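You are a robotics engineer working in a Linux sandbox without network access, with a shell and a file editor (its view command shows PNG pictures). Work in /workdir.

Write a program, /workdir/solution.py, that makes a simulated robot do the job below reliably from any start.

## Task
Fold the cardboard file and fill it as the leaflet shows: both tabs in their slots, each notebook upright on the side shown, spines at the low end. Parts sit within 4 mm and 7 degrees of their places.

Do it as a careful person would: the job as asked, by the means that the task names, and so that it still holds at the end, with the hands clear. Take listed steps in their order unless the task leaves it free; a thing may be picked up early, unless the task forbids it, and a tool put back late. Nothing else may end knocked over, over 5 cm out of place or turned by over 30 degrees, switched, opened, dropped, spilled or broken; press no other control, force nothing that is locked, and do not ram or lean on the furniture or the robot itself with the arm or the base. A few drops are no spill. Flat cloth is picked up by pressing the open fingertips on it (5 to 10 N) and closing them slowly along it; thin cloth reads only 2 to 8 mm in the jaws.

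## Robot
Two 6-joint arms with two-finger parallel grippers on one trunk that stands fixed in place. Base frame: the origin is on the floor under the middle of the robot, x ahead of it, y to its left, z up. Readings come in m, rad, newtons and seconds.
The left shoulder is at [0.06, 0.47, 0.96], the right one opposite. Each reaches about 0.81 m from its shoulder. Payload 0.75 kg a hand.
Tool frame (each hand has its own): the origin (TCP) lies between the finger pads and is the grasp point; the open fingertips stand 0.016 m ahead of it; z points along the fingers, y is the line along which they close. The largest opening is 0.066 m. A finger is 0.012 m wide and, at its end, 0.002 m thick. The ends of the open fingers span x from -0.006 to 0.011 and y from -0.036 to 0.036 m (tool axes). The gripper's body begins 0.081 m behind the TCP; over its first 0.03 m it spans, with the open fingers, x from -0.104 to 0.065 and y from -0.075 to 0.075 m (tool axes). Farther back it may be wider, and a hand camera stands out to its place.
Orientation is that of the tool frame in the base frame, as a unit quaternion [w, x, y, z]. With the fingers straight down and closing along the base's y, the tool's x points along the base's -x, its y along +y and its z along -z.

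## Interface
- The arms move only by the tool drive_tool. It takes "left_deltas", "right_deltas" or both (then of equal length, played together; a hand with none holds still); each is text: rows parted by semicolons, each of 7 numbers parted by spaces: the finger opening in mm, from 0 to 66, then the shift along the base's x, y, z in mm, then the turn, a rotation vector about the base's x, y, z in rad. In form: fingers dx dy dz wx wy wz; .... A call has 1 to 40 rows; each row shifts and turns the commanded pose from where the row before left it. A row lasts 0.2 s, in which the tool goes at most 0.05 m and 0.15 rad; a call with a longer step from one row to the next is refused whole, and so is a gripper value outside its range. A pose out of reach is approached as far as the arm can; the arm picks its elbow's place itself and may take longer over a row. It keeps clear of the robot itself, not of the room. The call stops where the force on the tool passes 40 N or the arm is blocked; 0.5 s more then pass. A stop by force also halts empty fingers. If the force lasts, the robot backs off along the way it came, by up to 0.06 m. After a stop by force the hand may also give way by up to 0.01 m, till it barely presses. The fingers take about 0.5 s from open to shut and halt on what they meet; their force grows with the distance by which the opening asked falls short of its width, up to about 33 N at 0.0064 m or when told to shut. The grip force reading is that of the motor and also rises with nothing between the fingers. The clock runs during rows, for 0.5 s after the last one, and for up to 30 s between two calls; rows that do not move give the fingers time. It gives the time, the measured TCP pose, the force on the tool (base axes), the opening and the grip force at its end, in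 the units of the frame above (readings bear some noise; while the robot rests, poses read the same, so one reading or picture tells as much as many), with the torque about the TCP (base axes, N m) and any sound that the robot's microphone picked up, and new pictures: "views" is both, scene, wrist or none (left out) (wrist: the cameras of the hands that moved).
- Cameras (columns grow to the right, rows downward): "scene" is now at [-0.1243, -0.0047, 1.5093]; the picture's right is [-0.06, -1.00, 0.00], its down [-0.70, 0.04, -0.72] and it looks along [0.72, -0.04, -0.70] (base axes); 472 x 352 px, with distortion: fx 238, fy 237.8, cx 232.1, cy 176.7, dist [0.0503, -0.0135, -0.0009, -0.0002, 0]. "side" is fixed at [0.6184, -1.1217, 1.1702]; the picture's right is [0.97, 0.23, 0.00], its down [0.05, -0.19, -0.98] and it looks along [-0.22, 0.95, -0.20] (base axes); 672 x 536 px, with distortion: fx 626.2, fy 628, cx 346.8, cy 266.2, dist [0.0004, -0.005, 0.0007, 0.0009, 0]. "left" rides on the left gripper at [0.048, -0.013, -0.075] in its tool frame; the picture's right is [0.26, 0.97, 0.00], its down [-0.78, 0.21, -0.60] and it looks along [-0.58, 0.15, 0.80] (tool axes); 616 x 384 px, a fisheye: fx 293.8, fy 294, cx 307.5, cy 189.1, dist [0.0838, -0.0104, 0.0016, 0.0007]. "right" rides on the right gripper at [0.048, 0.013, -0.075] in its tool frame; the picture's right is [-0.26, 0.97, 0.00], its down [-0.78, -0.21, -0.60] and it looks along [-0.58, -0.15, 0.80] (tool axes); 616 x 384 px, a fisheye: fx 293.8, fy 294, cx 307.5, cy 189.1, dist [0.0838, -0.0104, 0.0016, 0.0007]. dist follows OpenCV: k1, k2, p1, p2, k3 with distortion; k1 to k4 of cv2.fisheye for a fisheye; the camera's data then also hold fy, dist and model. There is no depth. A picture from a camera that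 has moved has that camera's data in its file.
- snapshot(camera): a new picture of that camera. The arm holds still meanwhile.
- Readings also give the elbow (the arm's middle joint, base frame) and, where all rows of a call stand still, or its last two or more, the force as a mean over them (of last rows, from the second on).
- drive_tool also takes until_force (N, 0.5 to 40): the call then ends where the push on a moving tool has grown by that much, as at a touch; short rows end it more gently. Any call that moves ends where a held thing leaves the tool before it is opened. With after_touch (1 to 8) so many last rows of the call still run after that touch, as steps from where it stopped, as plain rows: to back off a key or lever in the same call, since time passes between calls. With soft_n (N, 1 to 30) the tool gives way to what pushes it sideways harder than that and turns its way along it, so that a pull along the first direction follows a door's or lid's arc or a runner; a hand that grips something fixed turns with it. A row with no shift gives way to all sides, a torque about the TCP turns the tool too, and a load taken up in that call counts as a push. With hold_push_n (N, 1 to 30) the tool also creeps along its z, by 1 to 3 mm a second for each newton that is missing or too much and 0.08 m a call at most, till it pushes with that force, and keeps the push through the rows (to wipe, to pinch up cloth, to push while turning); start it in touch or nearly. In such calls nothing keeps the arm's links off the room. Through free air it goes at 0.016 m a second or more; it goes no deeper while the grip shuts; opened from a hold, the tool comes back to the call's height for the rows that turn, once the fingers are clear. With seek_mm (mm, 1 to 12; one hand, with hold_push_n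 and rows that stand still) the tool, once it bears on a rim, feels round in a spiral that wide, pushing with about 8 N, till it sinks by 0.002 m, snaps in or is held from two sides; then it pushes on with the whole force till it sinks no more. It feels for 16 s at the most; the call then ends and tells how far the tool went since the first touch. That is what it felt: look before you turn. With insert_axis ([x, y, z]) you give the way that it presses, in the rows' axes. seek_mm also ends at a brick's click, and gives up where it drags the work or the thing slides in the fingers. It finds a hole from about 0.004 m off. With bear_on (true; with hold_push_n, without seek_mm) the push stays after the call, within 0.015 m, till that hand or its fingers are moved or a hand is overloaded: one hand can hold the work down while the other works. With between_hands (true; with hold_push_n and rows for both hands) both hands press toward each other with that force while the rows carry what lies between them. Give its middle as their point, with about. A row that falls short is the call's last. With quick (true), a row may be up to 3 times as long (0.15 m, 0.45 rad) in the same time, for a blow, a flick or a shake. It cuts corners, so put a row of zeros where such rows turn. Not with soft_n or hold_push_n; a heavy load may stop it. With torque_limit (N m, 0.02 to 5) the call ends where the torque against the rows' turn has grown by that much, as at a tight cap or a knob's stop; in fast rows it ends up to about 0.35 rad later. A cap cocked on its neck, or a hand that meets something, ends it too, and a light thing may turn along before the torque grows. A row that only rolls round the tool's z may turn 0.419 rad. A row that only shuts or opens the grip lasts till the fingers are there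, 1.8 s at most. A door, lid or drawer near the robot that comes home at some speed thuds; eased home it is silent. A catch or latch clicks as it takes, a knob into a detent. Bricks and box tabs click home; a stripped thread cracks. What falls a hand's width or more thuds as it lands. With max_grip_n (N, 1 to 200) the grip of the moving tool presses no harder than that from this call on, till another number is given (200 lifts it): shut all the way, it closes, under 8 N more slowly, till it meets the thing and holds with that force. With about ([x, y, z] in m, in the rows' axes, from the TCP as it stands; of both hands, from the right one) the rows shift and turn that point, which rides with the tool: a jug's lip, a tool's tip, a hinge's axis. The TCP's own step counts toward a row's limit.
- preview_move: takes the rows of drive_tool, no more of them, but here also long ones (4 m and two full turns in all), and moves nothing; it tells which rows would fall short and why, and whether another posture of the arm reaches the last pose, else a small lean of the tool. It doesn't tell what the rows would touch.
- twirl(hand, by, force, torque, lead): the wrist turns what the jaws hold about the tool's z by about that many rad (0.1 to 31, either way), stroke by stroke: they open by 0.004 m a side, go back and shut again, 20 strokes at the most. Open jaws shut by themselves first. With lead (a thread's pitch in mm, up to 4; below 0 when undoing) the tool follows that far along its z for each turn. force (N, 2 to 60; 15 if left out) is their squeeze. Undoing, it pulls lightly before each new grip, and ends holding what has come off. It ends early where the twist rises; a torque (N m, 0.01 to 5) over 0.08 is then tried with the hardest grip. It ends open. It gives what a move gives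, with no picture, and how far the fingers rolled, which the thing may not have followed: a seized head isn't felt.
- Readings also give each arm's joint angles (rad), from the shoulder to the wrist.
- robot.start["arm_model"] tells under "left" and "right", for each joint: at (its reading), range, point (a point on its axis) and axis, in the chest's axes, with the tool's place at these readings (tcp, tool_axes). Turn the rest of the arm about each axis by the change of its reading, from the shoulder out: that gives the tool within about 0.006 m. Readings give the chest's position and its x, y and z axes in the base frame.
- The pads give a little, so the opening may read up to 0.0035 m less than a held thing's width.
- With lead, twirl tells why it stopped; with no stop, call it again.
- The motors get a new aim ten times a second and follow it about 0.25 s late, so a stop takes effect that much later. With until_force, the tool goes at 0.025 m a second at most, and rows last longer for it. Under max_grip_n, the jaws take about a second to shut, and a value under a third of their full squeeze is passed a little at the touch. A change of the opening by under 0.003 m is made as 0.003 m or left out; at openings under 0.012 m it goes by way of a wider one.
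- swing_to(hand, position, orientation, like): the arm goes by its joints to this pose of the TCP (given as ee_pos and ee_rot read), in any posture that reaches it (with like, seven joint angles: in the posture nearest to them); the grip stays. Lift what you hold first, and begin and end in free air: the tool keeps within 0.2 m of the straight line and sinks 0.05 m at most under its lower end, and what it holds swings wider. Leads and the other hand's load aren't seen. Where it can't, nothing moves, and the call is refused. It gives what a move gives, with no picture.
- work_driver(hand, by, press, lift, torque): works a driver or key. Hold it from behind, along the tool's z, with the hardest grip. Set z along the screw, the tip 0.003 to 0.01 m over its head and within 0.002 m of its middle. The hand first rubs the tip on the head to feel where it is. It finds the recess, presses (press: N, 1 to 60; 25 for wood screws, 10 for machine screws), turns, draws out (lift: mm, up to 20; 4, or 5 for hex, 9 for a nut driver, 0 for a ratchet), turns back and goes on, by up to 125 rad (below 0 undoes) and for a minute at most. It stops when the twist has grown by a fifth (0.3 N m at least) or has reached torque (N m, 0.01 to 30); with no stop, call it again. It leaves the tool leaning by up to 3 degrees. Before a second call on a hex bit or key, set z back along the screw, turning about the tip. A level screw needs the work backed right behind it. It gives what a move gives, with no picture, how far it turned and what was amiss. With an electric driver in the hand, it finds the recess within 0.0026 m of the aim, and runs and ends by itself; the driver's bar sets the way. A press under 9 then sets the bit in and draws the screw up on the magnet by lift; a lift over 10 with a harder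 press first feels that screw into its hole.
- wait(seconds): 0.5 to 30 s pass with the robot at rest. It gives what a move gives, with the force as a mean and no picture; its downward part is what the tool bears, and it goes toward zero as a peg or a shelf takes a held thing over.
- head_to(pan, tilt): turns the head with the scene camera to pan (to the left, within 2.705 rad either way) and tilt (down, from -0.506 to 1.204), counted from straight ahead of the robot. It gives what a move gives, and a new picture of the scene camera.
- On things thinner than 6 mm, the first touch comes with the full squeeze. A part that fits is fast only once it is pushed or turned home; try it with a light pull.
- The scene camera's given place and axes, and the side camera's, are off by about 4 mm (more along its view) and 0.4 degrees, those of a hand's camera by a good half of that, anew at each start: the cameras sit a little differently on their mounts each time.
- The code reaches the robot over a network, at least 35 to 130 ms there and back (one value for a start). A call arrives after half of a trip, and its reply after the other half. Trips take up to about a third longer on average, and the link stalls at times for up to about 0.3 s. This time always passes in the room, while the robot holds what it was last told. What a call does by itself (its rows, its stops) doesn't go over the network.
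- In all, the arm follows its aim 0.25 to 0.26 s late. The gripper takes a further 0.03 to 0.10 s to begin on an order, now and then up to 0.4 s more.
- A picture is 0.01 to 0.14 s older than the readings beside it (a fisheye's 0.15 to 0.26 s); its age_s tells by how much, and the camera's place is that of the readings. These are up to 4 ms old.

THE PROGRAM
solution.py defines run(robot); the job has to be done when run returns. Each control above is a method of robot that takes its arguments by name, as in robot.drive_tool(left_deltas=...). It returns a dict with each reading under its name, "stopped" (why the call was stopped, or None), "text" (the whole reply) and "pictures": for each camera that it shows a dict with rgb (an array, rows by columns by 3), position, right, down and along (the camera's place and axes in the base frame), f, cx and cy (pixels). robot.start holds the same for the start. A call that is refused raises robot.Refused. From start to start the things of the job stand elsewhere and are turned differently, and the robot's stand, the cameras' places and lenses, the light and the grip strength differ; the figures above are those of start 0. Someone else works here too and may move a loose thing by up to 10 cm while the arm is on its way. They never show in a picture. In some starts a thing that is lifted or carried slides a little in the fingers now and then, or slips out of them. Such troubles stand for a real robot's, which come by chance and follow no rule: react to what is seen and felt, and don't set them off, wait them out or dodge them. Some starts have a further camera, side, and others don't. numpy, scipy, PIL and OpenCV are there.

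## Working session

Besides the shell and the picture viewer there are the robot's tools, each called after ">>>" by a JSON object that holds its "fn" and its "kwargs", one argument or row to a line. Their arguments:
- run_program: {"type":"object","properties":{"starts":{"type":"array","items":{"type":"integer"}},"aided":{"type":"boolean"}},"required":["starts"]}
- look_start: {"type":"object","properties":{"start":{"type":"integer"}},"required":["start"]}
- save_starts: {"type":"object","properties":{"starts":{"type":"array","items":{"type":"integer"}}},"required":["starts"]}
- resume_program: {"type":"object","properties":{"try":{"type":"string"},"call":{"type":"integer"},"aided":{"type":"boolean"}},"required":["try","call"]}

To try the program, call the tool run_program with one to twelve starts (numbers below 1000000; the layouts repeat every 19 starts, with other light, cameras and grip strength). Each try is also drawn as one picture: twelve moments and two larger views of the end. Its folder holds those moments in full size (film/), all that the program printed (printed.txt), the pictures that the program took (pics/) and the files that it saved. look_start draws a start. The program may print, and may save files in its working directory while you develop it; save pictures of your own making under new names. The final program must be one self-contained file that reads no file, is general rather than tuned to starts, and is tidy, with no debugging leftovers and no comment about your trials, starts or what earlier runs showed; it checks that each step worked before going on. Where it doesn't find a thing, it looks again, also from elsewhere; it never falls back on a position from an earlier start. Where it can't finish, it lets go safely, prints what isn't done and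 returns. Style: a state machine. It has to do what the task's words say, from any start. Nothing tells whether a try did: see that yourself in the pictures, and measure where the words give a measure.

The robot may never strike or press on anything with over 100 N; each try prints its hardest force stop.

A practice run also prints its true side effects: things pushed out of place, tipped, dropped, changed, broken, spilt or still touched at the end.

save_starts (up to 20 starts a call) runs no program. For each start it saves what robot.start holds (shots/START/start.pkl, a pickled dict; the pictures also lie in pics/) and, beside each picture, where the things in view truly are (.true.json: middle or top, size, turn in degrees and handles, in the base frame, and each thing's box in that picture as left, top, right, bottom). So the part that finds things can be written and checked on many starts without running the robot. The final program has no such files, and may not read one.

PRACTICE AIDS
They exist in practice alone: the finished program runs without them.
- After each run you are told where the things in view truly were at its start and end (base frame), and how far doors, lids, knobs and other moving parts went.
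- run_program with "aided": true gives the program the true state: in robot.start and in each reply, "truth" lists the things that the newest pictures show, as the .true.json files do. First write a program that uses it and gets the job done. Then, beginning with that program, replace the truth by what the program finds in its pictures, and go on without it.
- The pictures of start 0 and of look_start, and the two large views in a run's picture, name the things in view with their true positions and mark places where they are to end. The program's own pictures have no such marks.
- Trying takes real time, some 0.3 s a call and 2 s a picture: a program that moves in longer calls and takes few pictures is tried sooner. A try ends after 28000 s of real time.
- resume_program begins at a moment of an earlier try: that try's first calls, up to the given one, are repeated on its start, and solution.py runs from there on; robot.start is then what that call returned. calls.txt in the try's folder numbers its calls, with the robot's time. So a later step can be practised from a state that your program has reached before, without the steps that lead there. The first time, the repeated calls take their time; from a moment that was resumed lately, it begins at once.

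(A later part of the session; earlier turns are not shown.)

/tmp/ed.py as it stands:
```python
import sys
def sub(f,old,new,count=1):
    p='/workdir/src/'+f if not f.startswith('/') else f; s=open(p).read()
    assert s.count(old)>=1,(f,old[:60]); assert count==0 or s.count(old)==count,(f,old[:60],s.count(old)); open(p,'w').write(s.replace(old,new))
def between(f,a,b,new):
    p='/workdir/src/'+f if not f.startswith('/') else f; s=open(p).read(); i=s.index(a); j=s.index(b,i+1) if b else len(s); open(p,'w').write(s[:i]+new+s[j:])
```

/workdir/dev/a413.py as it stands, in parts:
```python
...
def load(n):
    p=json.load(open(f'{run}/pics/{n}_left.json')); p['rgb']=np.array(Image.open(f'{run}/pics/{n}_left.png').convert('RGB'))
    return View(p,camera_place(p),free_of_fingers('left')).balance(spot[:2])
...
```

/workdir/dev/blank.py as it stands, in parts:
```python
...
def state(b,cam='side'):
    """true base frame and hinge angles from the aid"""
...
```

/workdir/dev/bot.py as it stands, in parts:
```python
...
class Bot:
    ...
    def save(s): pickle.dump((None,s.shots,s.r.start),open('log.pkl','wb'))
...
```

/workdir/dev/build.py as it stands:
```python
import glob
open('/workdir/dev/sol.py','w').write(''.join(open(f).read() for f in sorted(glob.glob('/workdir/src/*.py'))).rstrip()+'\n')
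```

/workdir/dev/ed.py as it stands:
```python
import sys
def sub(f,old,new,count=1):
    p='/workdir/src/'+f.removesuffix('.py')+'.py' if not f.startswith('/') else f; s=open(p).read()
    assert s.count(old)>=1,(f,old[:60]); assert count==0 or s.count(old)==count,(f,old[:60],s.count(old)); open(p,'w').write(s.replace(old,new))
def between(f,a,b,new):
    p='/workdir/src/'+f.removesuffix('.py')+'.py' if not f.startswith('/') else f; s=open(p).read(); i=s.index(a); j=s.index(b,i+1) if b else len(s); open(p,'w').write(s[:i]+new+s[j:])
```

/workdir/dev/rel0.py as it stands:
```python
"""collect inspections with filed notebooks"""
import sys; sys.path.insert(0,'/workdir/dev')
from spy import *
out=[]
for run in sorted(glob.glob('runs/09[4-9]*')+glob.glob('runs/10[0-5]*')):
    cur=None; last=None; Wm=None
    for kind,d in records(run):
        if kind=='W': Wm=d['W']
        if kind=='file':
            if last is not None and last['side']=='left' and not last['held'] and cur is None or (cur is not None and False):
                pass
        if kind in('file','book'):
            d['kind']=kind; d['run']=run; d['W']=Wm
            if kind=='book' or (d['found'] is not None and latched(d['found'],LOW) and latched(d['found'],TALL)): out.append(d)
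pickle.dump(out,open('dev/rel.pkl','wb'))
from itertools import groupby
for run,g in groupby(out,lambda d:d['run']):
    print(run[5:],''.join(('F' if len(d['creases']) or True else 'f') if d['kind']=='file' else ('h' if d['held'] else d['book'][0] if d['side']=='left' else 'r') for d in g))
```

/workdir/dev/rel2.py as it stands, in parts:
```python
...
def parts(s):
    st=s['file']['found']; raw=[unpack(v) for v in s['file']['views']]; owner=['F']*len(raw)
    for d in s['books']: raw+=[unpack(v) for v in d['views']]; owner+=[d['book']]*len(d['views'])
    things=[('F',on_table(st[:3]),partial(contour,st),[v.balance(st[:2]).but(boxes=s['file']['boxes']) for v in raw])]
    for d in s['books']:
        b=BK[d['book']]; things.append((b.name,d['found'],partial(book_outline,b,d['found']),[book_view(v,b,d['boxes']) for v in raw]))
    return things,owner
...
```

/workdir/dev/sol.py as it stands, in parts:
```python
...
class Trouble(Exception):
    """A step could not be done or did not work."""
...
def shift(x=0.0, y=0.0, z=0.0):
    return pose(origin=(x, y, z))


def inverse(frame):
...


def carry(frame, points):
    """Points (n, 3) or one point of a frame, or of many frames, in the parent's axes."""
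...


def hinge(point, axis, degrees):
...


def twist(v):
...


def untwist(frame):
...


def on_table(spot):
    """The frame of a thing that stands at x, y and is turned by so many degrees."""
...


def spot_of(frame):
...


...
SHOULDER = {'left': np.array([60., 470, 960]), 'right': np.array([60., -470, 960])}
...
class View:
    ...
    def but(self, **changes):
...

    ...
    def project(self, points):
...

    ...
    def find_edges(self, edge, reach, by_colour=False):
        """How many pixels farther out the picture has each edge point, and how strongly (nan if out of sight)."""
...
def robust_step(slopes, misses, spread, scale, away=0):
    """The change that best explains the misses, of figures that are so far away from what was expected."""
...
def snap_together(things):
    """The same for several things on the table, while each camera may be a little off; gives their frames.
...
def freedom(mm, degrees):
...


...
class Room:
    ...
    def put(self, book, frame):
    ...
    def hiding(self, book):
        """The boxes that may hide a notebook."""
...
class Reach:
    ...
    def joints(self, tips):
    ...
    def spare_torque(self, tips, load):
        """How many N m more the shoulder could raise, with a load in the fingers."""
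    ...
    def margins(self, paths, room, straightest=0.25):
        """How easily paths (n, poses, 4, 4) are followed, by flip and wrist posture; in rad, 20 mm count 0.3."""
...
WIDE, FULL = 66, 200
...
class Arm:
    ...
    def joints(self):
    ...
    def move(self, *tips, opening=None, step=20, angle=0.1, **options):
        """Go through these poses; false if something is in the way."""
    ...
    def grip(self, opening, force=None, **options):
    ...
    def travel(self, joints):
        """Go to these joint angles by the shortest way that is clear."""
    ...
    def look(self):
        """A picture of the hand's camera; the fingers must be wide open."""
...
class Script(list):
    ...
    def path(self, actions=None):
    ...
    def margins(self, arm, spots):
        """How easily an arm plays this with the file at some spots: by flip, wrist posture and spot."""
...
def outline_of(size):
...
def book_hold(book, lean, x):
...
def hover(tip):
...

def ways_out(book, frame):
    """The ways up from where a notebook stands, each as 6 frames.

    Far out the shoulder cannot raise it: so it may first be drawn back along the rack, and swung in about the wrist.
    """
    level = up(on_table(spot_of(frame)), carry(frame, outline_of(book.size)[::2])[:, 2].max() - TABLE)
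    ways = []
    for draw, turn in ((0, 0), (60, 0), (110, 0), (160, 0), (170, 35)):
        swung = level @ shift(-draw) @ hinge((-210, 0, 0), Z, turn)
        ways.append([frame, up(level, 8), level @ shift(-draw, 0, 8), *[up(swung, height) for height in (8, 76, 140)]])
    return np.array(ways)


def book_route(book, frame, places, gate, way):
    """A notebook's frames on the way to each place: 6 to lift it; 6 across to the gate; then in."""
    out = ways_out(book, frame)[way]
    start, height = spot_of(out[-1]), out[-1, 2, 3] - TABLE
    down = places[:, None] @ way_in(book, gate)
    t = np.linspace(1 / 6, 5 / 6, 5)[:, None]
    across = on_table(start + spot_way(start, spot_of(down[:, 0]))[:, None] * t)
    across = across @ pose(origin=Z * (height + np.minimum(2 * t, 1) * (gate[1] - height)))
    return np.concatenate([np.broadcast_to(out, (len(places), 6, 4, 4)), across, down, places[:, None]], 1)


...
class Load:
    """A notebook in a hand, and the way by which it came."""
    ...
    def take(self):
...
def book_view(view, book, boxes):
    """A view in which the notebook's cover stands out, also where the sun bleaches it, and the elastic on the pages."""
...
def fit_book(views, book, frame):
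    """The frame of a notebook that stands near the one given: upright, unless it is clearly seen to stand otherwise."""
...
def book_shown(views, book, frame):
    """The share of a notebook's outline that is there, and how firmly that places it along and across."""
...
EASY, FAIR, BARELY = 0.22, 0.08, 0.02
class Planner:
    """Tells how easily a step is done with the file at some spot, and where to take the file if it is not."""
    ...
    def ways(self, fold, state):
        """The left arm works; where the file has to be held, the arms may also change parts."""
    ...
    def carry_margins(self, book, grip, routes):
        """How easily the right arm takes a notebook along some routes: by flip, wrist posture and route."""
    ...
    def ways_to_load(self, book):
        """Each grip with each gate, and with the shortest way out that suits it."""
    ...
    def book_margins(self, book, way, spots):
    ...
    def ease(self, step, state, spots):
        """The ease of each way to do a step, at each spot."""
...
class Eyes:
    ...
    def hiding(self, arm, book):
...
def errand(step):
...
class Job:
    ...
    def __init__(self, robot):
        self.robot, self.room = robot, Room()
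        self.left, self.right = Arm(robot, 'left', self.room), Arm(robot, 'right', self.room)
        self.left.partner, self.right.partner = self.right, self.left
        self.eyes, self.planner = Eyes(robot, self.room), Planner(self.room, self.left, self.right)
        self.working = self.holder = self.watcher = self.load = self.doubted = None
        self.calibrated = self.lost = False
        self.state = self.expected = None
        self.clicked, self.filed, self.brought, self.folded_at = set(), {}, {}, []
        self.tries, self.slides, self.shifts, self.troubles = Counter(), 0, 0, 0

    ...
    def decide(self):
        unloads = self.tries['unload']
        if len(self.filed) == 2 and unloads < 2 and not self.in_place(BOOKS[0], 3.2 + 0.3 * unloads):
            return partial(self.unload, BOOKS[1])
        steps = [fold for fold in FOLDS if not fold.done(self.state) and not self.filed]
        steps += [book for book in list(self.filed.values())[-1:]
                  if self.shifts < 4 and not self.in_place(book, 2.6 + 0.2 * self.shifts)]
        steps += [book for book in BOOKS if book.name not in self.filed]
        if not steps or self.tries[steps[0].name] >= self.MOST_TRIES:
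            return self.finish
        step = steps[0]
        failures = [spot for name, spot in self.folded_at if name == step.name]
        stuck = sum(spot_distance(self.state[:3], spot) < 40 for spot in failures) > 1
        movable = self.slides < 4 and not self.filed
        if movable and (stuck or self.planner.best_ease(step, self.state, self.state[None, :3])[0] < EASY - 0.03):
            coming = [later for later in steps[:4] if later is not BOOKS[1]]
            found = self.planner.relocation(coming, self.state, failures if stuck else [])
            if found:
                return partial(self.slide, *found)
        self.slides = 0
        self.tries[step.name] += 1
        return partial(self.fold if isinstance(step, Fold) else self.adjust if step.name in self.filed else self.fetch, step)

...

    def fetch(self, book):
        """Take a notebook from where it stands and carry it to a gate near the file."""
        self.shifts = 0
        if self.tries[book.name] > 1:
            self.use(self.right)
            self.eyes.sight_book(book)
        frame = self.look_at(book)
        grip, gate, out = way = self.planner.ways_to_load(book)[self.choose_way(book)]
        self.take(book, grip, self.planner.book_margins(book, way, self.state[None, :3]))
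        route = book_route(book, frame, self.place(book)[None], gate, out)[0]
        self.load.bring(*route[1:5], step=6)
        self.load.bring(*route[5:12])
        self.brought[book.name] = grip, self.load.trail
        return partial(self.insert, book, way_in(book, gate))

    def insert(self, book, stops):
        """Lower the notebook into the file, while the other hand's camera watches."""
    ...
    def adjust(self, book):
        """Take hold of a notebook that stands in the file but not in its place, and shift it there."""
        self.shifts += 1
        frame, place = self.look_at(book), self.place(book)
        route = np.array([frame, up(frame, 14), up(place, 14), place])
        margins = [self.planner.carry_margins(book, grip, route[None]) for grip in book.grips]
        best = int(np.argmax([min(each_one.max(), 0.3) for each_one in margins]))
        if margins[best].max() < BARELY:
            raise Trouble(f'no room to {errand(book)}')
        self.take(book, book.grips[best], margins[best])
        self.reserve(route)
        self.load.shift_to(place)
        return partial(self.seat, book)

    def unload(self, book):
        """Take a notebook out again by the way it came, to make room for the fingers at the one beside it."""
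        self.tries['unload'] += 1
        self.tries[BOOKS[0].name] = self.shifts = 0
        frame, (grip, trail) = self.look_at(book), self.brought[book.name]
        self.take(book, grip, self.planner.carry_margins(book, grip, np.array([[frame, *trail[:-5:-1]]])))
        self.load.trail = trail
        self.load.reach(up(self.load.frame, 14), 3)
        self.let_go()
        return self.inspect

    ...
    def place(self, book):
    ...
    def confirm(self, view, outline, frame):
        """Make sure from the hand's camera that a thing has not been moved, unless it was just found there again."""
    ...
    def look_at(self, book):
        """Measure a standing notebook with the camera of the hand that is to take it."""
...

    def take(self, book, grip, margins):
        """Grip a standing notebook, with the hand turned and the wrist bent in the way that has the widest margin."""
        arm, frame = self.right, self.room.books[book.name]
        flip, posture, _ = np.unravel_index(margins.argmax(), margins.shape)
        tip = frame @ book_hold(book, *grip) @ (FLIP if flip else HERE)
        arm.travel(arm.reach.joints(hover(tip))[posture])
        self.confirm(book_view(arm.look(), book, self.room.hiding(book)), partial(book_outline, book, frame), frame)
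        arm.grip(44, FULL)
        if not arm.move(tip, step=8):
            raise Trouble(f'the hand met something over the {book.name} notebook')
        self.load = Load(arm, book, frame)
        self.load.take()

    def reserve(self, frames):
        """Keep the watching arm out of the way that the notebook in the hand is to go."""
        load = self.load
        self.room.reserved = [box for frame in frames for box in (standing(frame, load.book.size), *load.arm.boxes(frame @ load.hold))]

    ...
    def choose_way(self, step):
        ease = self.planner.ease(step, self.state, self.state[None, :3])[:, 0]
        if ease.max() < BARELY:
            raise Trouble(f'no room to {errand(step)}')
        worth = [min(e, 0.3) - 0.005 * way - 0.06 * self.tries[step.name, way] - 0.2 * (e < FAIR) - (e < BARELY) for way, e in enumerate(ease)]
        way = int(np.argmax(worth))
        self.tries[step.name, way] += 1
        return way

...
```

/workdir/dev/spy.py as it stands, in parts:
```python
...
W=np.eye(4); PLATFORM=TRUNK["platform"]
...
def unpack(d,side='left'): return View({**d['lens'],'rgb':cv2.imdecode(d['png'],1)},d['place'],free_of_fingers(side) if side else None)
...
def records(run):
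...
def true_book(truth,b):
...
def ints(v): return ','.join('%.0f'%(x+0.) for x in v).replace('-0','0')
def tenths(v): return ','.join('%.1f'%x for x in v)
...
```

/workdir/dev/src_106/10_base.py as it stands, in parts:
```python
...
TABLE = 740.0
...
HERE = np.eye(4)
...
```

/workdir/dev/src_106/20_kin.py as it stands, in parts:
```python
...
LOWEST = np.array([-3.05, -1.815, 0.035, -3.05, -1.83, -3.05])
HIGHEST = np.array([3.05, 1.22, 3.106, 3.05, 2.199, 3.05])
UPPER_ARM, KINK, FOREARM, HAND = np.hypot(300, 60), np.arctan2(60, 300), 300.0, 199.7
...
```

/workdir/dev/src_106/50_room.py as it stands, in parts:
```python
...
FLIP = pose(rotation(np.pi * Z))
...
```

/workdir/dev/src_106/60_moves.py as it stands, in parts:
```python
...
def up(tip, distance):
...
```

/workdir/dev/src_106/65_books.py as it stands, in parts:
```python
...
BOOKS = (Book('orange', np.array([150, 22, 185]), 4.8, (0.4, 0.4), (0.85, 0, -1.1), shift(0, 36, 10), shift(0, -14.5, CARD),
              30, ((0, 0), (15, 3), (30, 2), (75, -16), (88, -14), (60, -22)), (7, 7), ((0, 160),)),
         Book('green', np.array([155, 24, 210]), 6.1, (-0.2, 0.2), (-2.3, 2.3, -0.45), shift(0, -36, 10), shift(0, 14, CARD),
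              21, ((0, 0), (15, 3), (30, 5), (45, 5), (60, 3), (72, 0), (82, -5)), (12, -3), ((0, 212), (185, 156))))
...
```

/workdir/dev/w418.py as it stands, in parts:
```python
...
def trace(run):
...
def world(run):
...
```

```bash
cd /workdir && cat > dev/w420.py <<'EOF'
import sys; sys.path.insert(0,'/workdir/dev')
from w418 import *
def outs_(book,frame,opts):
    level=up(on_table(spot_of(frame)),carry(frame,outline_of(book.size)[::2])[:,2].max()-TABLE); ways=[]
    for draw,turn,aside in opts:
        swung=level@shift(-draw,aside)@hinge((-210,0,0),Z,turn)
        ways.append([frame,up(level,8),level@shift(-draw,0,8),*[up(swung,h) for h in (8,76,140)]])
    return np.array(ways)
job,books=world('runs/107_start418'); P=job.planner; room=job.room; b=BOOKS[1]; pickle.dump((room,job.left.reach,job.right.reach,job.state),open('dev/w418.pkl','wb'))
opts=[(d,t,a) for d in(170,200) for t in (20,35,50,65) for a in (0,40,80)]
for dx,dy,dyaw in ((0,0,0),(0,0,-3),(20,0,0),(40,0,0),(0,40,0),(0,-40,0),(0,0,10)):
    f=up(on_table(np.array([709.2+dx,-207.5+dy,78+dyaw])),10); O=outs_(b,f,opts)
    M=np.array([P.carry_margins(b,g,O).max((0,1)) for g in b.grips]); print(dx,dy,dyaw,' '.join('%s:%.0f/g%d'%(ints(o),100*M[:,i].max(),M[:,i].argmax()) for i,o in enumerate(opts)))
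EOF
python3 dev/w420.py
```

```text
0 0 0 170,20,0:-16/g1 170,20,40:-5/g0 170,20,80:-5/g4 170,35,0:-5/g0 170,35,40:-5/g3 170,35,80:-5/g4 170,50,0:-15/g3 170,50,40:-5/g4 170,50,80:-5/g4 170,65,0:-43/g4 170,65,40:-33/g5 170,65,80:-24/g5 200,20,0:-6/g0 200,20,40:-5/g0 200,20,80:-5/g3 200,35,0:-5/g0 200,35,40:-5/g3 200,35,80:-5/g4 200,50,0:-15/g3 200,50,40:-5/g3 200,50,80:-5/g4 200,65,0:-48/g4 200,65,40:-38/g5 200,65,80:-28/g5
0 0 -3 170,20,0:-5/g2 170,20,40:11/g6 170,20,80:11/g6 170,35,0:11/g6 170,35,40:11/g6 170,35,80:11/g6 170,50,0:-5/g3 170,50,40:-5/g3 170,50,80:-2/g6 170,65,0:-26/g4 170,65,40:-14/g4 170,65,80:-6/g4 200,20,0:-1/g6 200,20,40:11/g6 200,20,80:11/g6 200,35,0:9/g6 200,35,40:11/g6 200,35,80:11/g6 200,50,0:-5/g2 200,50,40:-5/g3 200,50,80:-5/g3 200,65,0:-30/g4 200,65,40:-18/g4 200,65,80:-10/g4
20 0 0 170,20,0:-40/g1 170,20,40:-5/g0 170,20,80:-5/g0 170,35,0:-5/g0 170,35,40:-5/g1 170,35,80:-100/g0 170,50,0:-5/g1 170,50,40:-5/g3 170,50,80:-11/g6 170,65,0:-42/g4 170,65,40:-38/g5 170,65,80:-34/g6 200,20,0:-25/g0 200,20,40:-5/g0 200,20,80:-100/g0 200,35,0:-5/g0 200,35,40:-5/g2 200,35,80:-100/g0 200,50,0:-20/g3 200,50,40:-5/g3 200,50,80:-16/g6 200,65,0:-100/g0 200,65,40:-47/g6 200,65,80:-100/g0
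40 0 0 170,20,0:-59/g1 170,20,40:-18/g1 170,20,80:-5/g0 170,35,0:-5/g0 170,35,40:-5/g0 170,35,80:-5/g3 170,50,0:-5/g0 170,50,40:-5/g2 170,50,80:-5/g4 170,65,0:-41/g4 170,65,40:-43/g5 170,65,80:-37/g6 200,20,0:-49/g0 200,20,40:-8/g0 200,20,80:-5/g0 200,35,0:-5/g0 200,35,40:-5/g0 200,35,80:-5/g4 200,50,0:-5/g1 200,50,40:-14/g3 200,50,80:-7/g4 200,65,0:-45/g4 200,65,40:-48/g5 200,65,80:-42/g6
0 40 0 170,20,0:-20/g3 170,20,40:-5/g0 170,20,80:-5/g0 170,35,0:-5/g0 170,35,40:-5/g3 170,35,80:-5/g4 170,50,0:-5/g2 170,50,40:-5/g3 170,50,80:-5/g4 170,65,0:-32/g4 170,65,40:-17/g4 170,65,80:-17/g5 200,20,0:-9/g3 200,20,40:-5/g0 200,20,80:-5/g3 200,35,0:-5/g0 200,35,40:-5/g3 200,35,80:-5/g3 200,50,0:-6/g3 200,50,40:-5/g3 200,50,80:-5/g4 200,65,0:-35/g4 200,65,40:-20/g4 200,65,80:-21/g5
0 -40 0 170,20,0:-11/g0 170,20,40:-5/g0 170,20,80:-5/g4 170,35,0:-5/g0 170,35,40:-5/g3 170,35,80:-5/g4 170,50,0:-22/g3 170,50,40:-12/g4 170,50,80:-5/g4 170,65,0:-49/g4 170,65,40:-41/g5 170,65,80:-39/g6 200,20,0:-5/g0 200,20,40:-5/g0 200,20,80:-5/g4 200,35,0:-5/g1 200,35,40:-5/g3 200,35,80:-5/g4 200,50,0:-26/g3 200,50,40:-17/g4 200,50,80:-8/g4 200,65,0:-56/g5 200,65,40:-46/g5 200,65,80:-44/g6
0 0 10 170,20,0:-47/g0 170,20,40:-5/g0 170,20,80:-5/g0 170,35,0:-5/g0 170,35,40:-5/g0 170,35,80:-5/g2 170,50,0:-18/g2 170,50,40:-30/g3 170,50,80:-28/g4 170,65,0:-56/g4 170,65,40:-100/g0 170,65,80:-62/g6 200,20,0:-43/g0 200,20,40:-5/g0 200,20,80:-5/g0 200,35,0:-5/g0 200,35,40:-5/g1 200,35,80:-5/g2 200,50,0:-20/g2 200,50,40:-33/g3 200,50,80:-35/g4 200,65,0:-100/g0 200,65,40:-100/g0 200,65,80:-100/g0
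```

```bash
cd /workdir && cat > dev/w421.py <<'EOF'
import sys; sys.path.insert(0,'/workdir/dev')
from w418 import *
room,L,Rr,st=pickle.load(open('dev/w418.pkl','rb')); b=BOOKS[1]; print(LOWEST,HIGHEST,KINK)
np.set_printoptions(precision=2)
for yaw in (78,75):
  f=up(on_table(np.array([709.2,-207.5,yaw])),10); out=ways_out(b,f)[4]
  for g in b.grips[4:]:
    hold=book_hold(b,*g); tips=np.concatenate([out[:1]@hover(hold),out@hold])
    for fl in (HERE,FLIP):
        q=Rr.joints(tips@fl)
        for p in q:
            m=np.c_[0.1+np.minimum(p-LOWEST,HIGHEST-p),abs(p[:,4]+Rr.offsets[4]),p[:,2]-KINK-0.05]
            if m.min()>-0.3: print(yaw,g,'flip' if fl is FLIP else 'here',m.min(1),m.argmin(1),'elbow',m[:,-1],'torque',0.5*Rr.spare_torque(tips,b.weight)[4:])
EOF
python3 dev/w421.py
```

```text
[-3.  -1.8  0.  -3.  -1.8 -3. ] [3.  1.2 3.1 3.  2.2 3. ] 0.19739555984988075
78 (60, 3) here [-0.05 -0.05 -0.05  0.3   0.29  0.17 -0.05] [7 7 7 1 4 4 7] elbow [-0.05 -0.05 -0.05  0.32  0.54  0.33 -0.05] torque [0.1  0.11 0.06]
78 (60, 3) here [-0.05 -0.05 -0.05  0.3   0.   -0.12 -0.25] [7 7 7 1 4 4 4] elbow [-0.05 -0.05 -0.05  0.32  0.54  0.33 -0.05] torque [0.1  0.11 0.06]
78 (60, 3) flip [-0.05 -0.05 -0.05  0.3   0.29  0.17 -0.05] [7 7 7 1 4 4 7] elbow [-0.05 -0.05 -0.05  0.34  0.53  0.33 -0.05] torque [0.1  0.11 0.06]
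78 (60, 3) flip [-0.05 -0.05 -0.05  0.3   0.   -0.12 -0.25] [7 7 7 1 4 4 4] elbow [-0.05 -0.05 -0.05  0.34  0.53  0.33 -0.05] torque [0.1  0.11 0.06]
78 (72, 0) here [-0.05 -0.05 -0.05  0.28  0.2   0.12 -0.05] [7 7 7 1 4 4 7] elbow [-0.05 -0.05 -0.05  0.42  0.46  0.29 -0.05] torque [ 0.    0.02 -0.01]
78 (72, 0) here [-0.05 -0.05 -0.05  0.28 -0.09 -0.17 -0.24] [7 7 7 1 4 4 4] elbow [-0.05 -0.05 -0.05  0.42  0.46  0.29 -0.05] torque [ 0.    0.02 -0.01]
78 (72, 0) flip [-0.05 -0.05 -0.05  0.28  0.2   0.12 -0.05] [7 7 7 1 4 4 7] elbow [-0.05 -0.05 -0.05  0.43  0.46  0.29 -0.05] torque [ 0.    0.02 -0.01]
78 (72, 0) flip [-0.05 -0.05 -0.05  0.28 -0.09 -0.17 -0.24] [7 7 7 1 4 4 4] elbow [-0.05 -0.05 -0.05  0.43  0.46  0.29 -0.05] torque [ 0.    0.02 -0.01]
78 (82, -5) here [ 0.22 -0.05 -0.05  0.24  0.13  0.1  -0.05] [1 7 7 1 4 4 7] elbow [ 0.25 -0.05 -0.05  0.46  0.39  0.27 -0.05] torque [-0.08 -0.05 -0.07]
78 (82, -5) here [ 0.22 -0.05 -0.05  0.24 -0.15 -0.19 -0.22] [1 7 7 1 4 4 4] elbow [ 0.25 -0.05 -0.05  0.46  0.39  0.27 -0.05] torque [-0.08 -0.05 -0.07]
78 (82, -5) flip [ 0.22 -0.05 -0.05  0.23  0.14  0.1  -0.05] [1 7 7 1 4 4 7] elbow [ 0.27 -0.05 -0.05  0.46  0.39  0.28 -0.05] torque [-0.08 -0.05 -0.07]
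78 (82, -5) flip [ 0.22 -0.05 -0.05  0.23 -0.15 -0.19 -0.22] [1 7 7 1 4 4 4] elbow [ 0.27 -0.05 -0.05  0.46  0.39  0.28 -0.05] torque [-0.08 -0.05 -0.07]
75 (60, 3) here [-0.05 -0.05 -0.05  0.43  0.39  0.28  0.14] [7 7 7 1 4 4 4] elbow [-0.05 -0.05 -0.05  0.57  0.72  0.57  0.25] torque [0.29 0.32 0.29]
75 (60, 3) here [-0.05 -0.05 -0.05  0.43  0.1  -0.01 -0.14] [7 7 7 1 4 4 4] elbow [-0.05 -0.05 -0.05  0.57  0.72  0.57  0.25] torque [0.29 0.32 0.29]
75 (60, 3) flip [-0.05 -0.05 -0.05  0.42  0.39  0.28  0.15] [7 7 7 1 4 4 4] elbow [-0.05 -0.05 -0.05  0.58  0.72  0.57  0.27] torque [0.29 0.32 0.29]
75 (60, 3) flip [-0.05 -0.05 -0.05  0.42  0.1  -0.01 -0.14] [7 7 7 1 4 4 4] elbow [-0.05 -0.05 -0.05  0.58  0.72  0.57  0.27] torque [0.29 0.32 0.29]
75 (72, 0) here [ 0.31 -0.05 -0.05  0.4   0.29  0.22  0.14] [7 7 7 1 4 4 4] elbow [ 0.31 -0.05 -0.05  0.64  0.67  0.56  0.32] torque [0.2  0.24 0.23]
75 (72, 0) here [ 0.31 -0.05 -0.05  0.4   0.01 -0.07 -0.15] [7 7 7 1 4 4 4] elbow [ 0.31 -0.05 -0.05  0.64  0.67  0.56  0.32] torque [0.2  0.24 0.23]
75 (72, 0) flip [ 0.34 -0.05 -0.05  0.39  0.3   0.22  0.15] [1 7 7 1 4 4 4] elbow [ 0.34 -0.05 -0.05  0.65  0.67  0.56  0.33] torque [0.2  0.24 0.23]
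75 (72, 0) flip [ 0.34 -0.05 -0.05  0.39  0.01 -0.07 -0.14] [1 7 7 1 4 4 4] elbow [ 0.34 -0.05 -0.05  0.65  0.67  0.56  0.33] torque [0.2  0.24 0.23]
75 (82, -5) here [0.34 0.11 0.12 0.35 0.22 0.18 0.14] [1 1 1 1 4 4 4] elbow [0.49 0.21 0.2  0.68 0.63 0.56 0.38] torque [0.12 0.17 0.18]
75 (82, -5) here [ 0.34  0.11  0.12  0.35 -0.07 -0.11 -0.15] [1 1 1 1 4 4 4] elbow [0.49 0.21 0.2  0.68 0.63 0.56 0.38] torque [0.12 0.17 0.18]
75 (82, -5) flip [0.34 0.1  0.11 0.34 0.22 0.18 0.14] [1 1 1 1 4 4 4] elbow [0.5  0.22 0.22 0.68 0.63 0.57 0.4 ] torque [0.12 0.17 0.18]
75 (82, -5) flip [ 0.34  0.1   0.11  0.34 -0.07 -0.11 -0.15] [1 1 1 1 4 4 4] elbow [0.5  0.22 0.22 0.68 0.63 0.57 0.4 ] torque [0.12 0.17 0.18]
```

```bash
cd /workdir && grep -B6 -A5 "err 7.2,4.0" runs/107_start409/out.txt | cut -c1-170; cat > dev/o409.py <<'EOF'
import sys; sys.path.insert(0,'/workdir/dev')
from spy import *
from PIL import Image
R=[(k,d) for k,d in records('runs/107_start409') if k in('book','file','W')]; W[:]=[d for k,d in R if k=='W'][-1]['W']
i=[i for i,(k,d) in enumerate(R) if k=='book' and d['book']=='green' and d['side']=='left' and not d['held']][0]; d=R[i][1]; f=R[i+1][1]; b=BOOKS[1]
raw=[unpack(v) for v in d['views']+f['views']]; T=true_book(d['truth'],b)[0]; views=[book_view(v,b,d['boxes']) for v in raw]
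F=fit_book(views,b,d['found']); print(len(d['views']),spot_of(inverse(T)@d['found']),spot_of(inverse(T)@F),np.degrees(untwist(inverse(T)@F)[3:]),[book_shown(views,b,x) for x in (T,d['found'],F)])
tiles=[]
for v in views:
    k=2; im=cv2.resize(v.rgb,None,fx=k,fy=k,interpolation=cv2.INTER_CUBIC)
    for fr,c in((F,(255,0,255)),(T,(0,255,255))):
        for p in v.project(v.trace(book_outline,b,fr).points): cv2.circle(im,tuple(np.int32(p*k+k/2)),1,c,-1)
    for p in v.project(v.but(boxes=f['boxes']).trace(contour,f['found']).points): cv2.circle(im,tuple(np.int32(p*k+k/2)),1,(255,255,0),-1)
    c=np.int32(v.project(carry(T,[(0,0,110)]))[0]*k); im=np.pad(im,((600,600),(600,600),(0,0)))
    tiles.append(im[c[1]+600-250:c[1]+600+250,c[0]+600-250:c[0]+600+250])
Image.fromarray(np.vstack([np.hstack(tiles[i:i+3]) for i in (0,3)])).save('dev/a413.png')
EOF
python3 dev/o409.py
```

```text
2 [ 0.4  1.  -0.4] [-0.2  0.4 -0.6] [ 0.   0.  -0.6] [(np.float64(0.8090909090909091), np.float64(221.87679556535403)), (np.float64(0.8039927404718693), np.float64(209.66992210388122)), (np.float64(0.8769230769230769), np.float64(227.36018331656265))]
```

View /workdir/dev/a413.png

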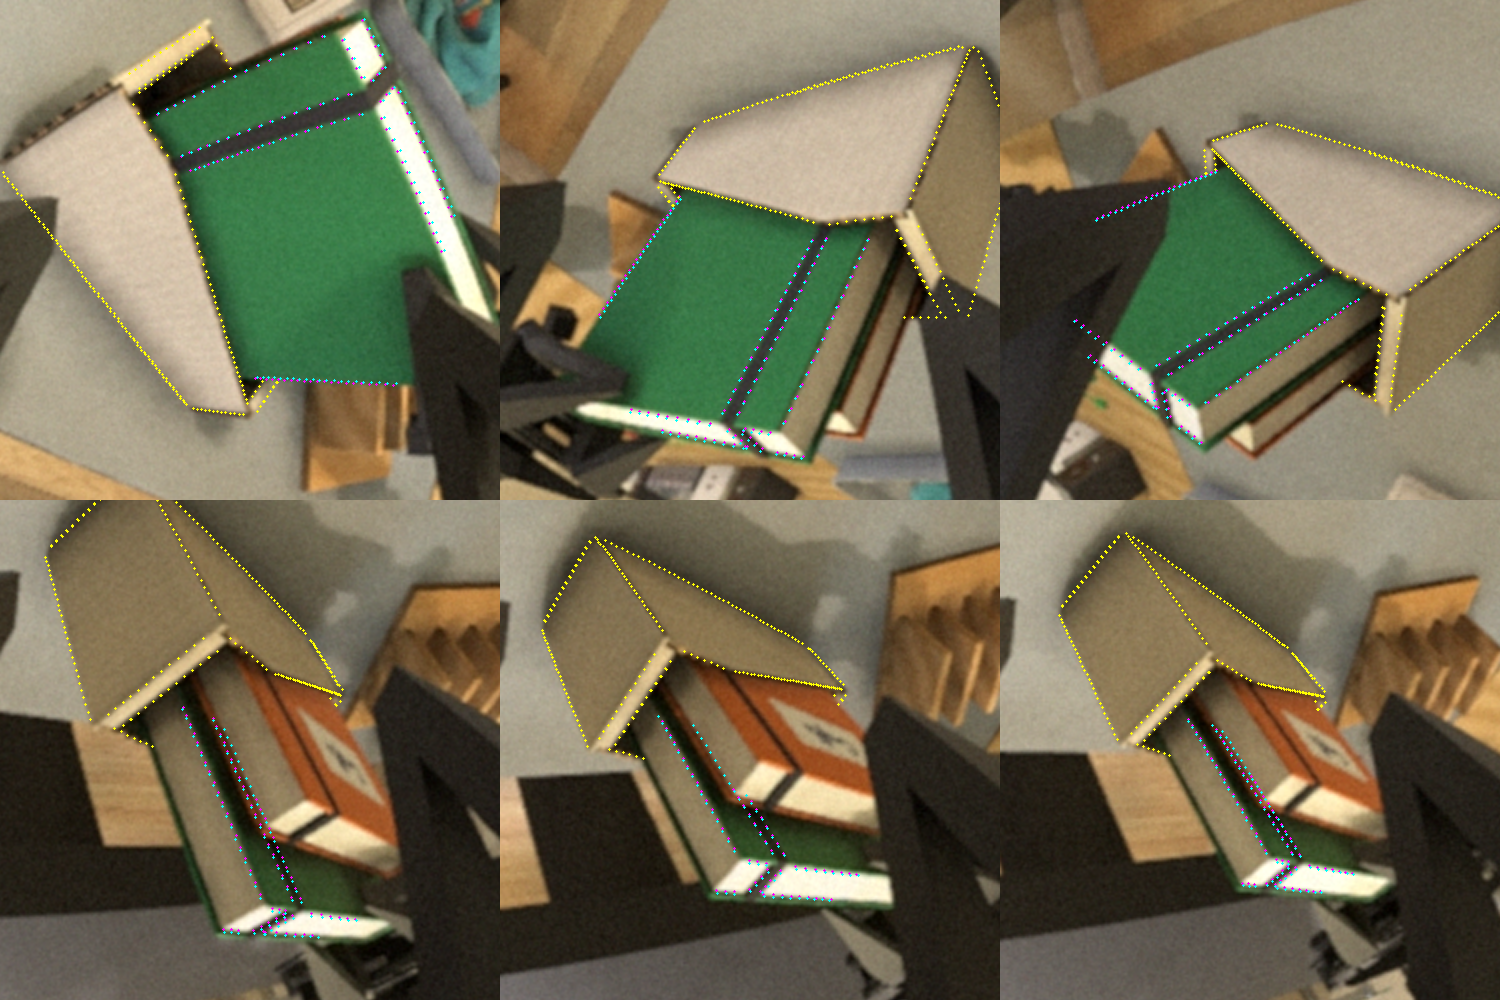

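```bash
cd /workdir && grep -B3 -A3 "err 7.2,4.0" runs/107*/out.txt | cut -c20-190; sed -i 's/107_start409/107_start320/' dev/o409.py; python3 dev/o409.py
```

```text
ut.txt-   green held2 true @0.5,11.9,210.0 yaw 1.0 tilt 0.0 err 0.3,-0.7,-0.2 yaw -0.3 seen 0.1,-0.6  
ut.txt-   green held2 true @-2.5,-4.9,151.0 yaw -0.0 tilt 1.0 err -1.2,-0.9,-0.3 yaw 0.1 seen -0.2,0.7  (file err 1.0,-1.3,0.4)
ut.txt-   green l2 true @1.1,-1.0,0.0 yaw -0.0 tilt 0.0 err 0.8,-3.4,0.7 yaw 0.6 seen -0.1,-0.1  (file err -0.4,-1.1,0.7)
ut.txt:   REL green n6 true 1.1,-1.0,-0.0 err 7.2,4.0,1.2 mis 8.8
ut.txt-   green l2 true @-11.3,-2.9,0.0 yaw -1.0 tilt 0.0 err 0.5,-0.9,0.1 yaw 0.6 seen -0.0,-0.0  (file err -0.0,-0.5,-0.1 v4)
ut.txt-   REL green n4 true -11.3,-2.9,-1.0 err 0.3,0.3,-0.3 mis 11.3
ut.txt-   green l2 true @1.4,-0.1,0.0 yaw -0.0 tilt 0.0 err 2.4,-2.3,0.1 yaw 1.2 seen -0.1,-0.0  (file err 0.1,-1.0,0.5)
2 [ 1.  -3.6  0.6] [8.  2.6 1.4] [0.  0.  1.4] [(np.float64(0.625), np.float64(77.91698035093675)), (np.float64(0.5081967213114754), np.float64(79.7107142822504)), (np.float64(0.6305555555555555), np.float64(74.473929879914))]
```

View /workdir/dev/a413.png

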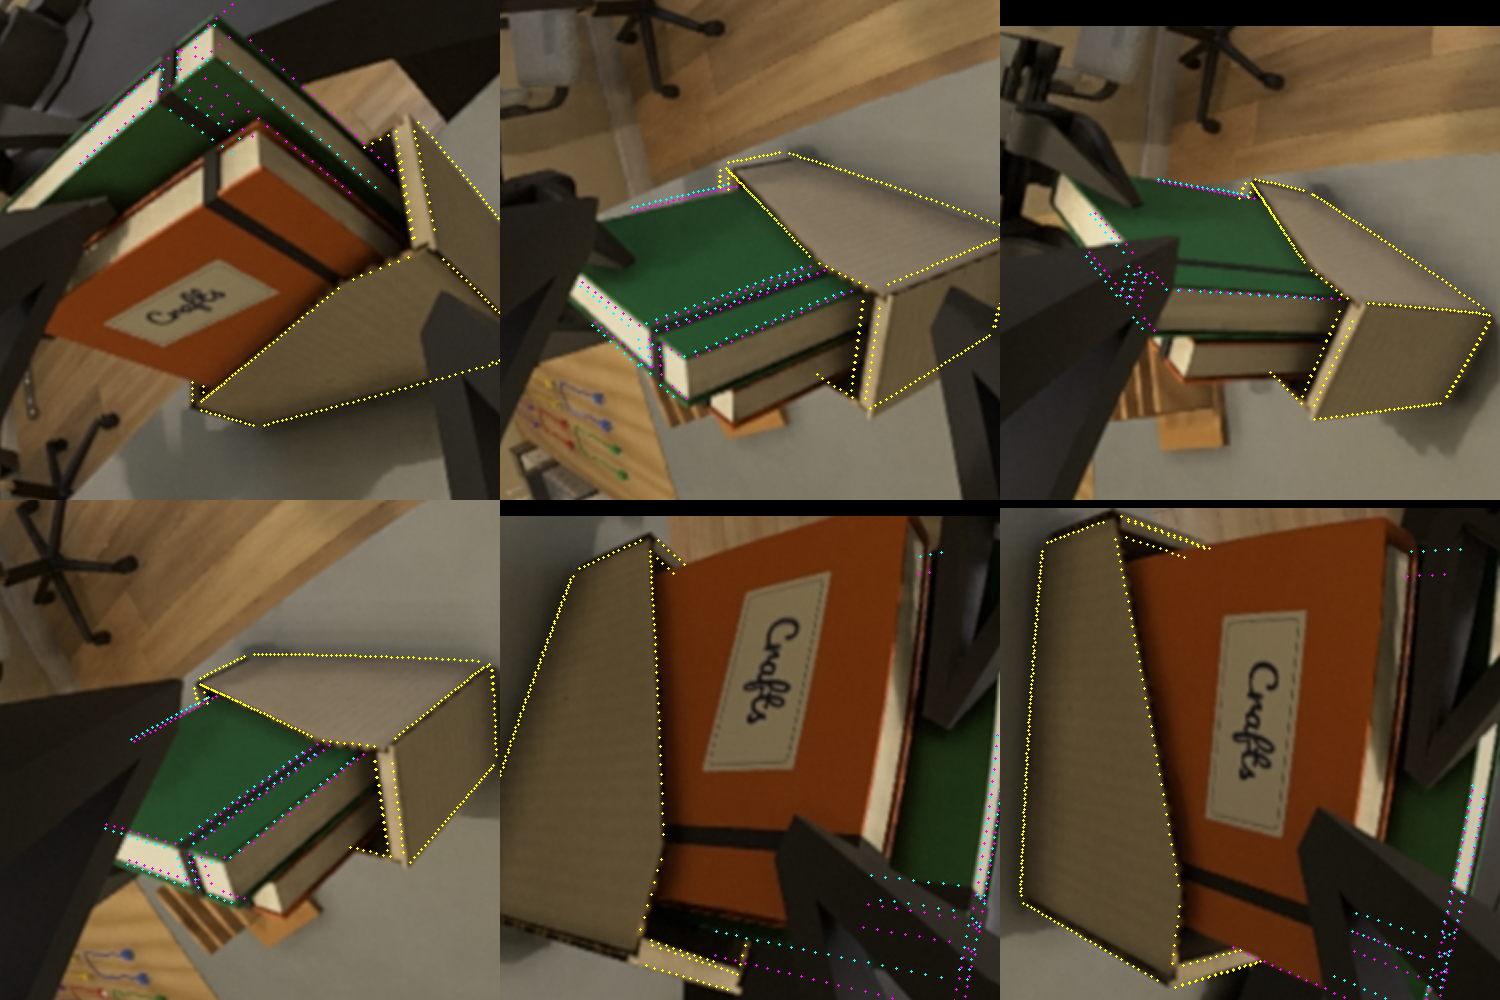

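```bash
cd /workdir && cat > dev/edit.py <<'EOF'
from ed import *
between('40_view','def snap_together(','def freedom(','''def snap_together(things):
    """The same for several things on the table, while each camera may be a little off.

    Each thing is given by its outline, its frame and its own versions of the same views.
    Gives their frames, and how well the pictures bear them out.
    """
    count = len(things[0][2])
    spread = np.array([freedom(2, 0.3)] * count + [freedom((4, 4, 0.2), (0.05, 0.05, 2))] * len(things))
    change = np.zeros_like(spread)
    for reach in (4, 3, 2, 2):
        slopes, misses, merit = [], [], -((change / spread)[:count] ** 2).sum()
        for i, (k, (outline, frame, views)) in product(range(count), enumerate(things, count)):
            view = views[i].but(place=frame @ inverse(frame @ twist(change[k])) @ views[i].place @ twist(change[i]))
            edge = view.trace(outline)
            miss, peaks = view.find_edges(edge, reach, edge.foot[:, None])
            weights = np.where(peaks > 0.25, np.where(edge.outer, 0.5, 0.3), 0)
            rows = np.zeros((len(miss), *change.shape))
            rows[:, k], rows[:, i] = view.slopes(edge, frame), -view.slopes(edge, view.place)
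            slopes.append(rows.reshape(-1, change.size) * weights[:, None])
            misses.append(miss * weights)
            merit += ((peaks > 0.25) / (1 + miss ** 2)).sum() - 0.5 * np.isfinite(peaks).sum()
        change += robust_step(np.vstack(slopes), np.concatenate(misses), spread.ravel(), 0.5, change.ravel()).reshape(-1, 6)
    return [frame @ twist(moved) for (_, frame, _), moved in zip(things, change[count:])], merit


''')
EOF
python3 dev/edit.py && python3 dev/build.py && sed -i "s#glob.glob('runs/09\[4-9\]\*')+glob.glob('runs/10\[0-5\]\*')#glob.glob('runs/107*')#" dev/rel0.py && cp dev/rel1.pkl dev/rel1_old.pkl && python3 dev/rel0.py && python3 dev/rel1.py >/dev/null; rm dev/rel.pkl; cat > dev/rel8.py <<'EOF'
import sys; sys.path.insert(0,'/workdir/dev')
sys.argv=sys.argv[:1]
import rel2
from rel2 import *
old=pickle.load(open('dev/rel1_old.pkl','rb'))
S=[s for s in S if s['run'][-3:] in('320','432','412')]+[s for i,s in enumerate(old) if i in(10,138,151,159,217,232) or s['run']=='105_start320']; del old
def work(i):
    s=S[i]; things,owner=parts(s); out=[]; rng=np.random.default_rng(i)
    for name,fr,outl,views in things[1:]:
        b=BK[name]; a=rng.uniform(0,2*np.pi); place=things[0][1]@b.place
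        st=dict(own=fr,all=fit_book(views,b,fr),place=place,off=place@on_table(spot_of(s['rel'][name]))@shift(5*np.cos(a),5*np.sin(a),-TABLE)); r={}
        for k,F in st.items():
            (f,g),m=snap_together([(things[0][2],things[0][1],things[0][3]),(partial(book_outline,b,F),F,views)])
            r[k]=((spot_of(inverse(f@b.place)@g)-spot_of(s['rel'][name]))[:2],m)
        out.append((s['run'],s['kind'],name,r))
    return out
if __name__=='__main__':
    with Pool(2) as p: O=[o for r in p.map(work,range(len(S)),1) for o in r]
    for ks in (['own'],['all'],['own','all'],['own','place'],['own','off'],['own','all','place'],['own','all','off']):
        E=np.array([max((o[3][k] for k in ks),key=lambda x:x[1])[0] for o in O]); h=np.sort(np.hypot(*E.T))
        print(ks,len(E),'m %s sd %.2f,%.2f p90 %.1f top %s'%(tenths(E.mean(0)),*E.std(0),h[int(.9*len(h))],tenths(h[-4:])))
    for o in O:
        if max(np.hypot(*v[0]) for k,v in o[3].items() if k in('own','all'))>2: print(o[:3],{k:tenths(v[0])+' %.0f'%v[1] for k,v in o[3].items()})
EOF
(OMP_NUM_THREADS=1 OPENBLAS_NUM_THREADS=1 nohup python3 dev/rel8.py > dev/rel8.txt 2>&1 &)
```

```text
107_start314 FFFFrhFhFoFForhFhFgFFog
107_start320 FFFFFrhFhFoFForhFhFgFgFgFFog
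107_start409 FFFFrhFhFoFoFForhFhFgFgFgFFog
107_start412 FFFFrhFhFoFoFForForhFhFgFgFgFgFFogrForoFForhFhFgFgFFog
107_start413 FFFFrhFhFoFoFForhFhFgFgFgFFog
107_start417 FFFFrhFhFhFoFForhFhFgFFog
107_start418 FFFFrFrFrFrFrFrFrFrFr
107_start432 FFFFFrhFhFoFoFoFoFoFForoFoFoFoFoFForhFhFgFgFgFFog
```

```bash
cd /workdir && sleep 5 && cat > dev/edit.py <<'EOF'
from ed import *
between('65_books','def ways_out(','def book_route(','''def ways_out(book, frame):
    """The ways up from where a notebook stands, each as 6 frames.

    Far out the shoulder cannot raise it: so it may first be drawn back along the rack, and swung in about the wrist.
    At the end of the arm's reach it is gripped a little askew, as far as it has play in the rack.
    """
    level = up(on_table(spot_of(frame)), carry(frame, outline_of(book.size)[::2])[:, 2].max() - TABLE)
    inward, ways = np.sign(carry(inverse(level), SHOULDER['right'])[1]), []
    for draw, turn, play in ((0, 0, 0), (60, 0, 0), (110, 0, 0), (160, 0, 0), (170, 35, 0), (170, 35, 1.5), (170, 35, 3)):
        askew = shift(y=inward * play) @ hinge((0, 0, 0), Z, -inward * play)
        drawn = level @ shift(-draw, 0, 8) @ askew
        swung = drawn @ hinge((-210, 0, 0), Z, turn)
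        ways.append([frame @ askew, up(level @ askew, 8), drawn, swung, up(swung, 68), up(swung, 132)])
    return np.array(ways)


''')
sub('80_job','''        self.calibrated = self.lost = False''','''        self.calibrated = self.located = self.lost = False''')
sub('80_job','''        step = steps[0]
''','''        step = steps[0]
        if step is BOOKS[0] and not self.filed and not self.located:
            return self.locate
''')
sub('80_job','''    def fetch(self, book):''','''    def locate(self):
        """Measure both notebooks, since the file has to be put where it can take them."""
        self.located = True
        for book in BOOKS:
            self.look_at(book)
        return self.decide

    def fetch(self, book):''')
sub('80_job','''        self.take(book, grip, self.planner.book_margins(book, way, self.state[None, :3]))
        route = book_route(book, frame, self.place(book)[None], gate, out)[0]
''','''        route = book_route(book, frame, self.place(book)[None], gate, out)[0]
        self.take(book, route[0], grip, self.planner.book_margins(book, way, self.state[None, :3]))
''')
sub('80_job','self.take(book, book.grips[best], margins[best])','self.take(book, frame, book.grips[best], margins[best])')
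sub('80_job','self.take(book, grip, self.planner.carry_margins(','self.take(book, frame, grip, self.planner.carry_margins(')
between('80_job','    def take(self, book, grip, margins):','    def reserve(','''    def take(self, book, frame, grip, margins):
        """Grip a standing notebook as if it stood at some frame, in the posture that has the widest margin."""
        arm, seen = self.right, self.room.books[book.name]
        flip, posture, _ = np.unravel_index(margins.argmax(), margins.shape)
        tip = frame @ book_hold(book, *grip) @ (FLIP if flip else HERE)
        arm.travel(arm.reach.joints(hover(tip))[posture])
        self.confirm(book_view(arm.look(), book, self.room.hiding(book)), partial(book_outline, book, seen), seen)
        arm.grip(44 + 2 * abs(carry(inverse(seen) @ frame, -book.size[0] / 2 * X)[1]), FULL)
        if not arm.move(tip, step=8):
            raise Trouble(f'the hand met something over the {book.name} notebook')
        self.load = Load(arm, book, frame)
        self.load.take()

''')
sub('80_job','''        if ease.max() < BARELY:
            raise Trouble(f'no room to {errand(step)}')''','''        if ease.max() < BARELY:
            self.located = False
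            raise Trouble(f'no room to {errand(step)}')''')
EOF
python3 dev/edit.py && python3 dev/build.py && cat > dev/w422.py <<'EOF'
import sys; sys.path.insert(0,'/workdir/dev')
from w418 import *
room,L,Rr,st=pickle.load(open('dev/w418.pkl','rb')); b=BOOKS[1]
class A: reach=Rr
P=Planner(room,None,A)
for dx,dy,yaw in ((0,0,75),(0,0,78),(5,0,75),(10,0,75),(15,0,75),(0,0,80),(-5,0,75)):
    f=up(on_table(np.array([708.+dx,-207.5+dy,yaw])),10); room.put(b,f); O=ways_out(b,f)
    M=np.array([P.carry_margins(b,g,O).max((0,1)) for g in b.grips]); print(dx,dy,yaw,[ints(100*m[4:]) for m in M[4:]],[int(w[2]) for w in P.ways_to_load(b)[::2]])
EOF
python3 dev/w422.py
```

```text
0 0 75 ['-5,-5,-5', '-5,18,23', '12,18,21'] [4, 4, 4, 4, 4, 6, 6]
0 0 78 ['-5,-5,-5', '-5,-5,13', '-6,0,7'] [4, 4, 4, 4, 4, 6, 6]
5 0 75 ['-5,-5,-5', '-5,8,19', '4,14,20'] [4, 4, 4, 4, 4, 6, 6]
10 0 75 ['-5,-5,-5', '-5,-5,13', '-5,8,14'] [4, 4, 4, 4, 4, 6, 6]
15 0 75 ['-5,-5,-5', '-5,-5,-5', '-5,-5,9'] [4, 4, 4, 4, 4, 4, 6]
0 0 80 ['-6,-5,-5', '-14,-6,-5', '-20,-13,-6'] [4, 4, 4, 4, 4, 5, 6]
-5 0 75 ['-5,-5,18', '16,20,23', '14,18,21'] [3, 4, 4, 4, 6, 6, 6]
```

```bash
cd /workdir && sed -i 's/(170, 35, 0), (170, 35, 1.5), (170, 35, 3)/(170, 35, 0), (170, 35, 3)/' src/65_books.py && python3 dev/build.py; for i in $(seq 50); do pgrep -f rel8.py >/dev/null || break; sleep 10; done; cat dev/rel8.txt
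```

```text
['own'] 68 m 0.4,-0.1 sd 0.74,1.56 p90 2.0 top 2.0,2.3,3.9,10.8
['all'] 68 m 0.5,-0.3 sd 0.97,1.05 p90 1.9 top 2.1,2.1,2.3,8.2
['own', 'all'] 68 m 0.3,-0.3 sd 0.54,0.94 p90 1.9 top 2.0,2.0,2.3,2.3
['own', 'place'] 68 m 0.4,-0.2 sd 0.55,0.90 p90 1.8 top 1.9,2.0,2.0,2.3
['own', 'off'] 68 m 0.4,-0.2 sd 0.69,0.89 p90 1.9 top 2.0,2.0,2.3,3.9
['own', 'all', 'place'] 68 m 0.4,-0.2 sd 0.54,0.92 p90 1.8 top 1.9,2.0,2.0,2.3
['own', 'all', 'off'] 68 m 0.4,-0.2 sd 0.55,0.91 p90 1.8 top 2.0,2.0,2.0,2.3
('107_start320', 'seat', 'green') {'own': '-0.3,0.8 524', 'all': '7.0,4.2 479', 'place': '-0.4,1.4 559', 'off': '-0.3,1.5 508'}
('107_start412', 'end', 'orange') {'own': '0.0,2.3 466', 'all': '0.8,-0.8 460', 'place': '0.4,-0.8 461', 'off': '0.5,-0.8 432'}
('094_start248', 'one', 'orange') {'own': '-0.0,2.0 332', 'all': '0.2,2.0 335', 'place': '0.2,1.9 328', 'off': '-0.4,-4.1 54'}
('105_start314', 'end', 'orange') {'own': '3.9,0.4 432', 'all': '0.9,0.1 448', 'place': '1.3,0.3 440', 'off': '3.5,0.4 431'}
('105_start320', 'one', 'orange') {'own': '2.7,10.4 396', 'all': '0.4,-2.2 461', 'place': '0.4,-0.6 463', 'off': '0.3,-0.6 463'}
('105_start320', 'seat', 'green') {'own': '1.0,-1.7 445', 'all': '1.1,-1.8 445', 'place': '1.1,-1.4 446', 'off': '1.2,-1.3 447'}
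('105_start320', 'seat', 'green') {'own': '0.8,-1.8 465', 'all': '0.8,-2.0 464', 'place': '0.9,-1.6 465', 'off': '0.8,-1.7 463'}
```

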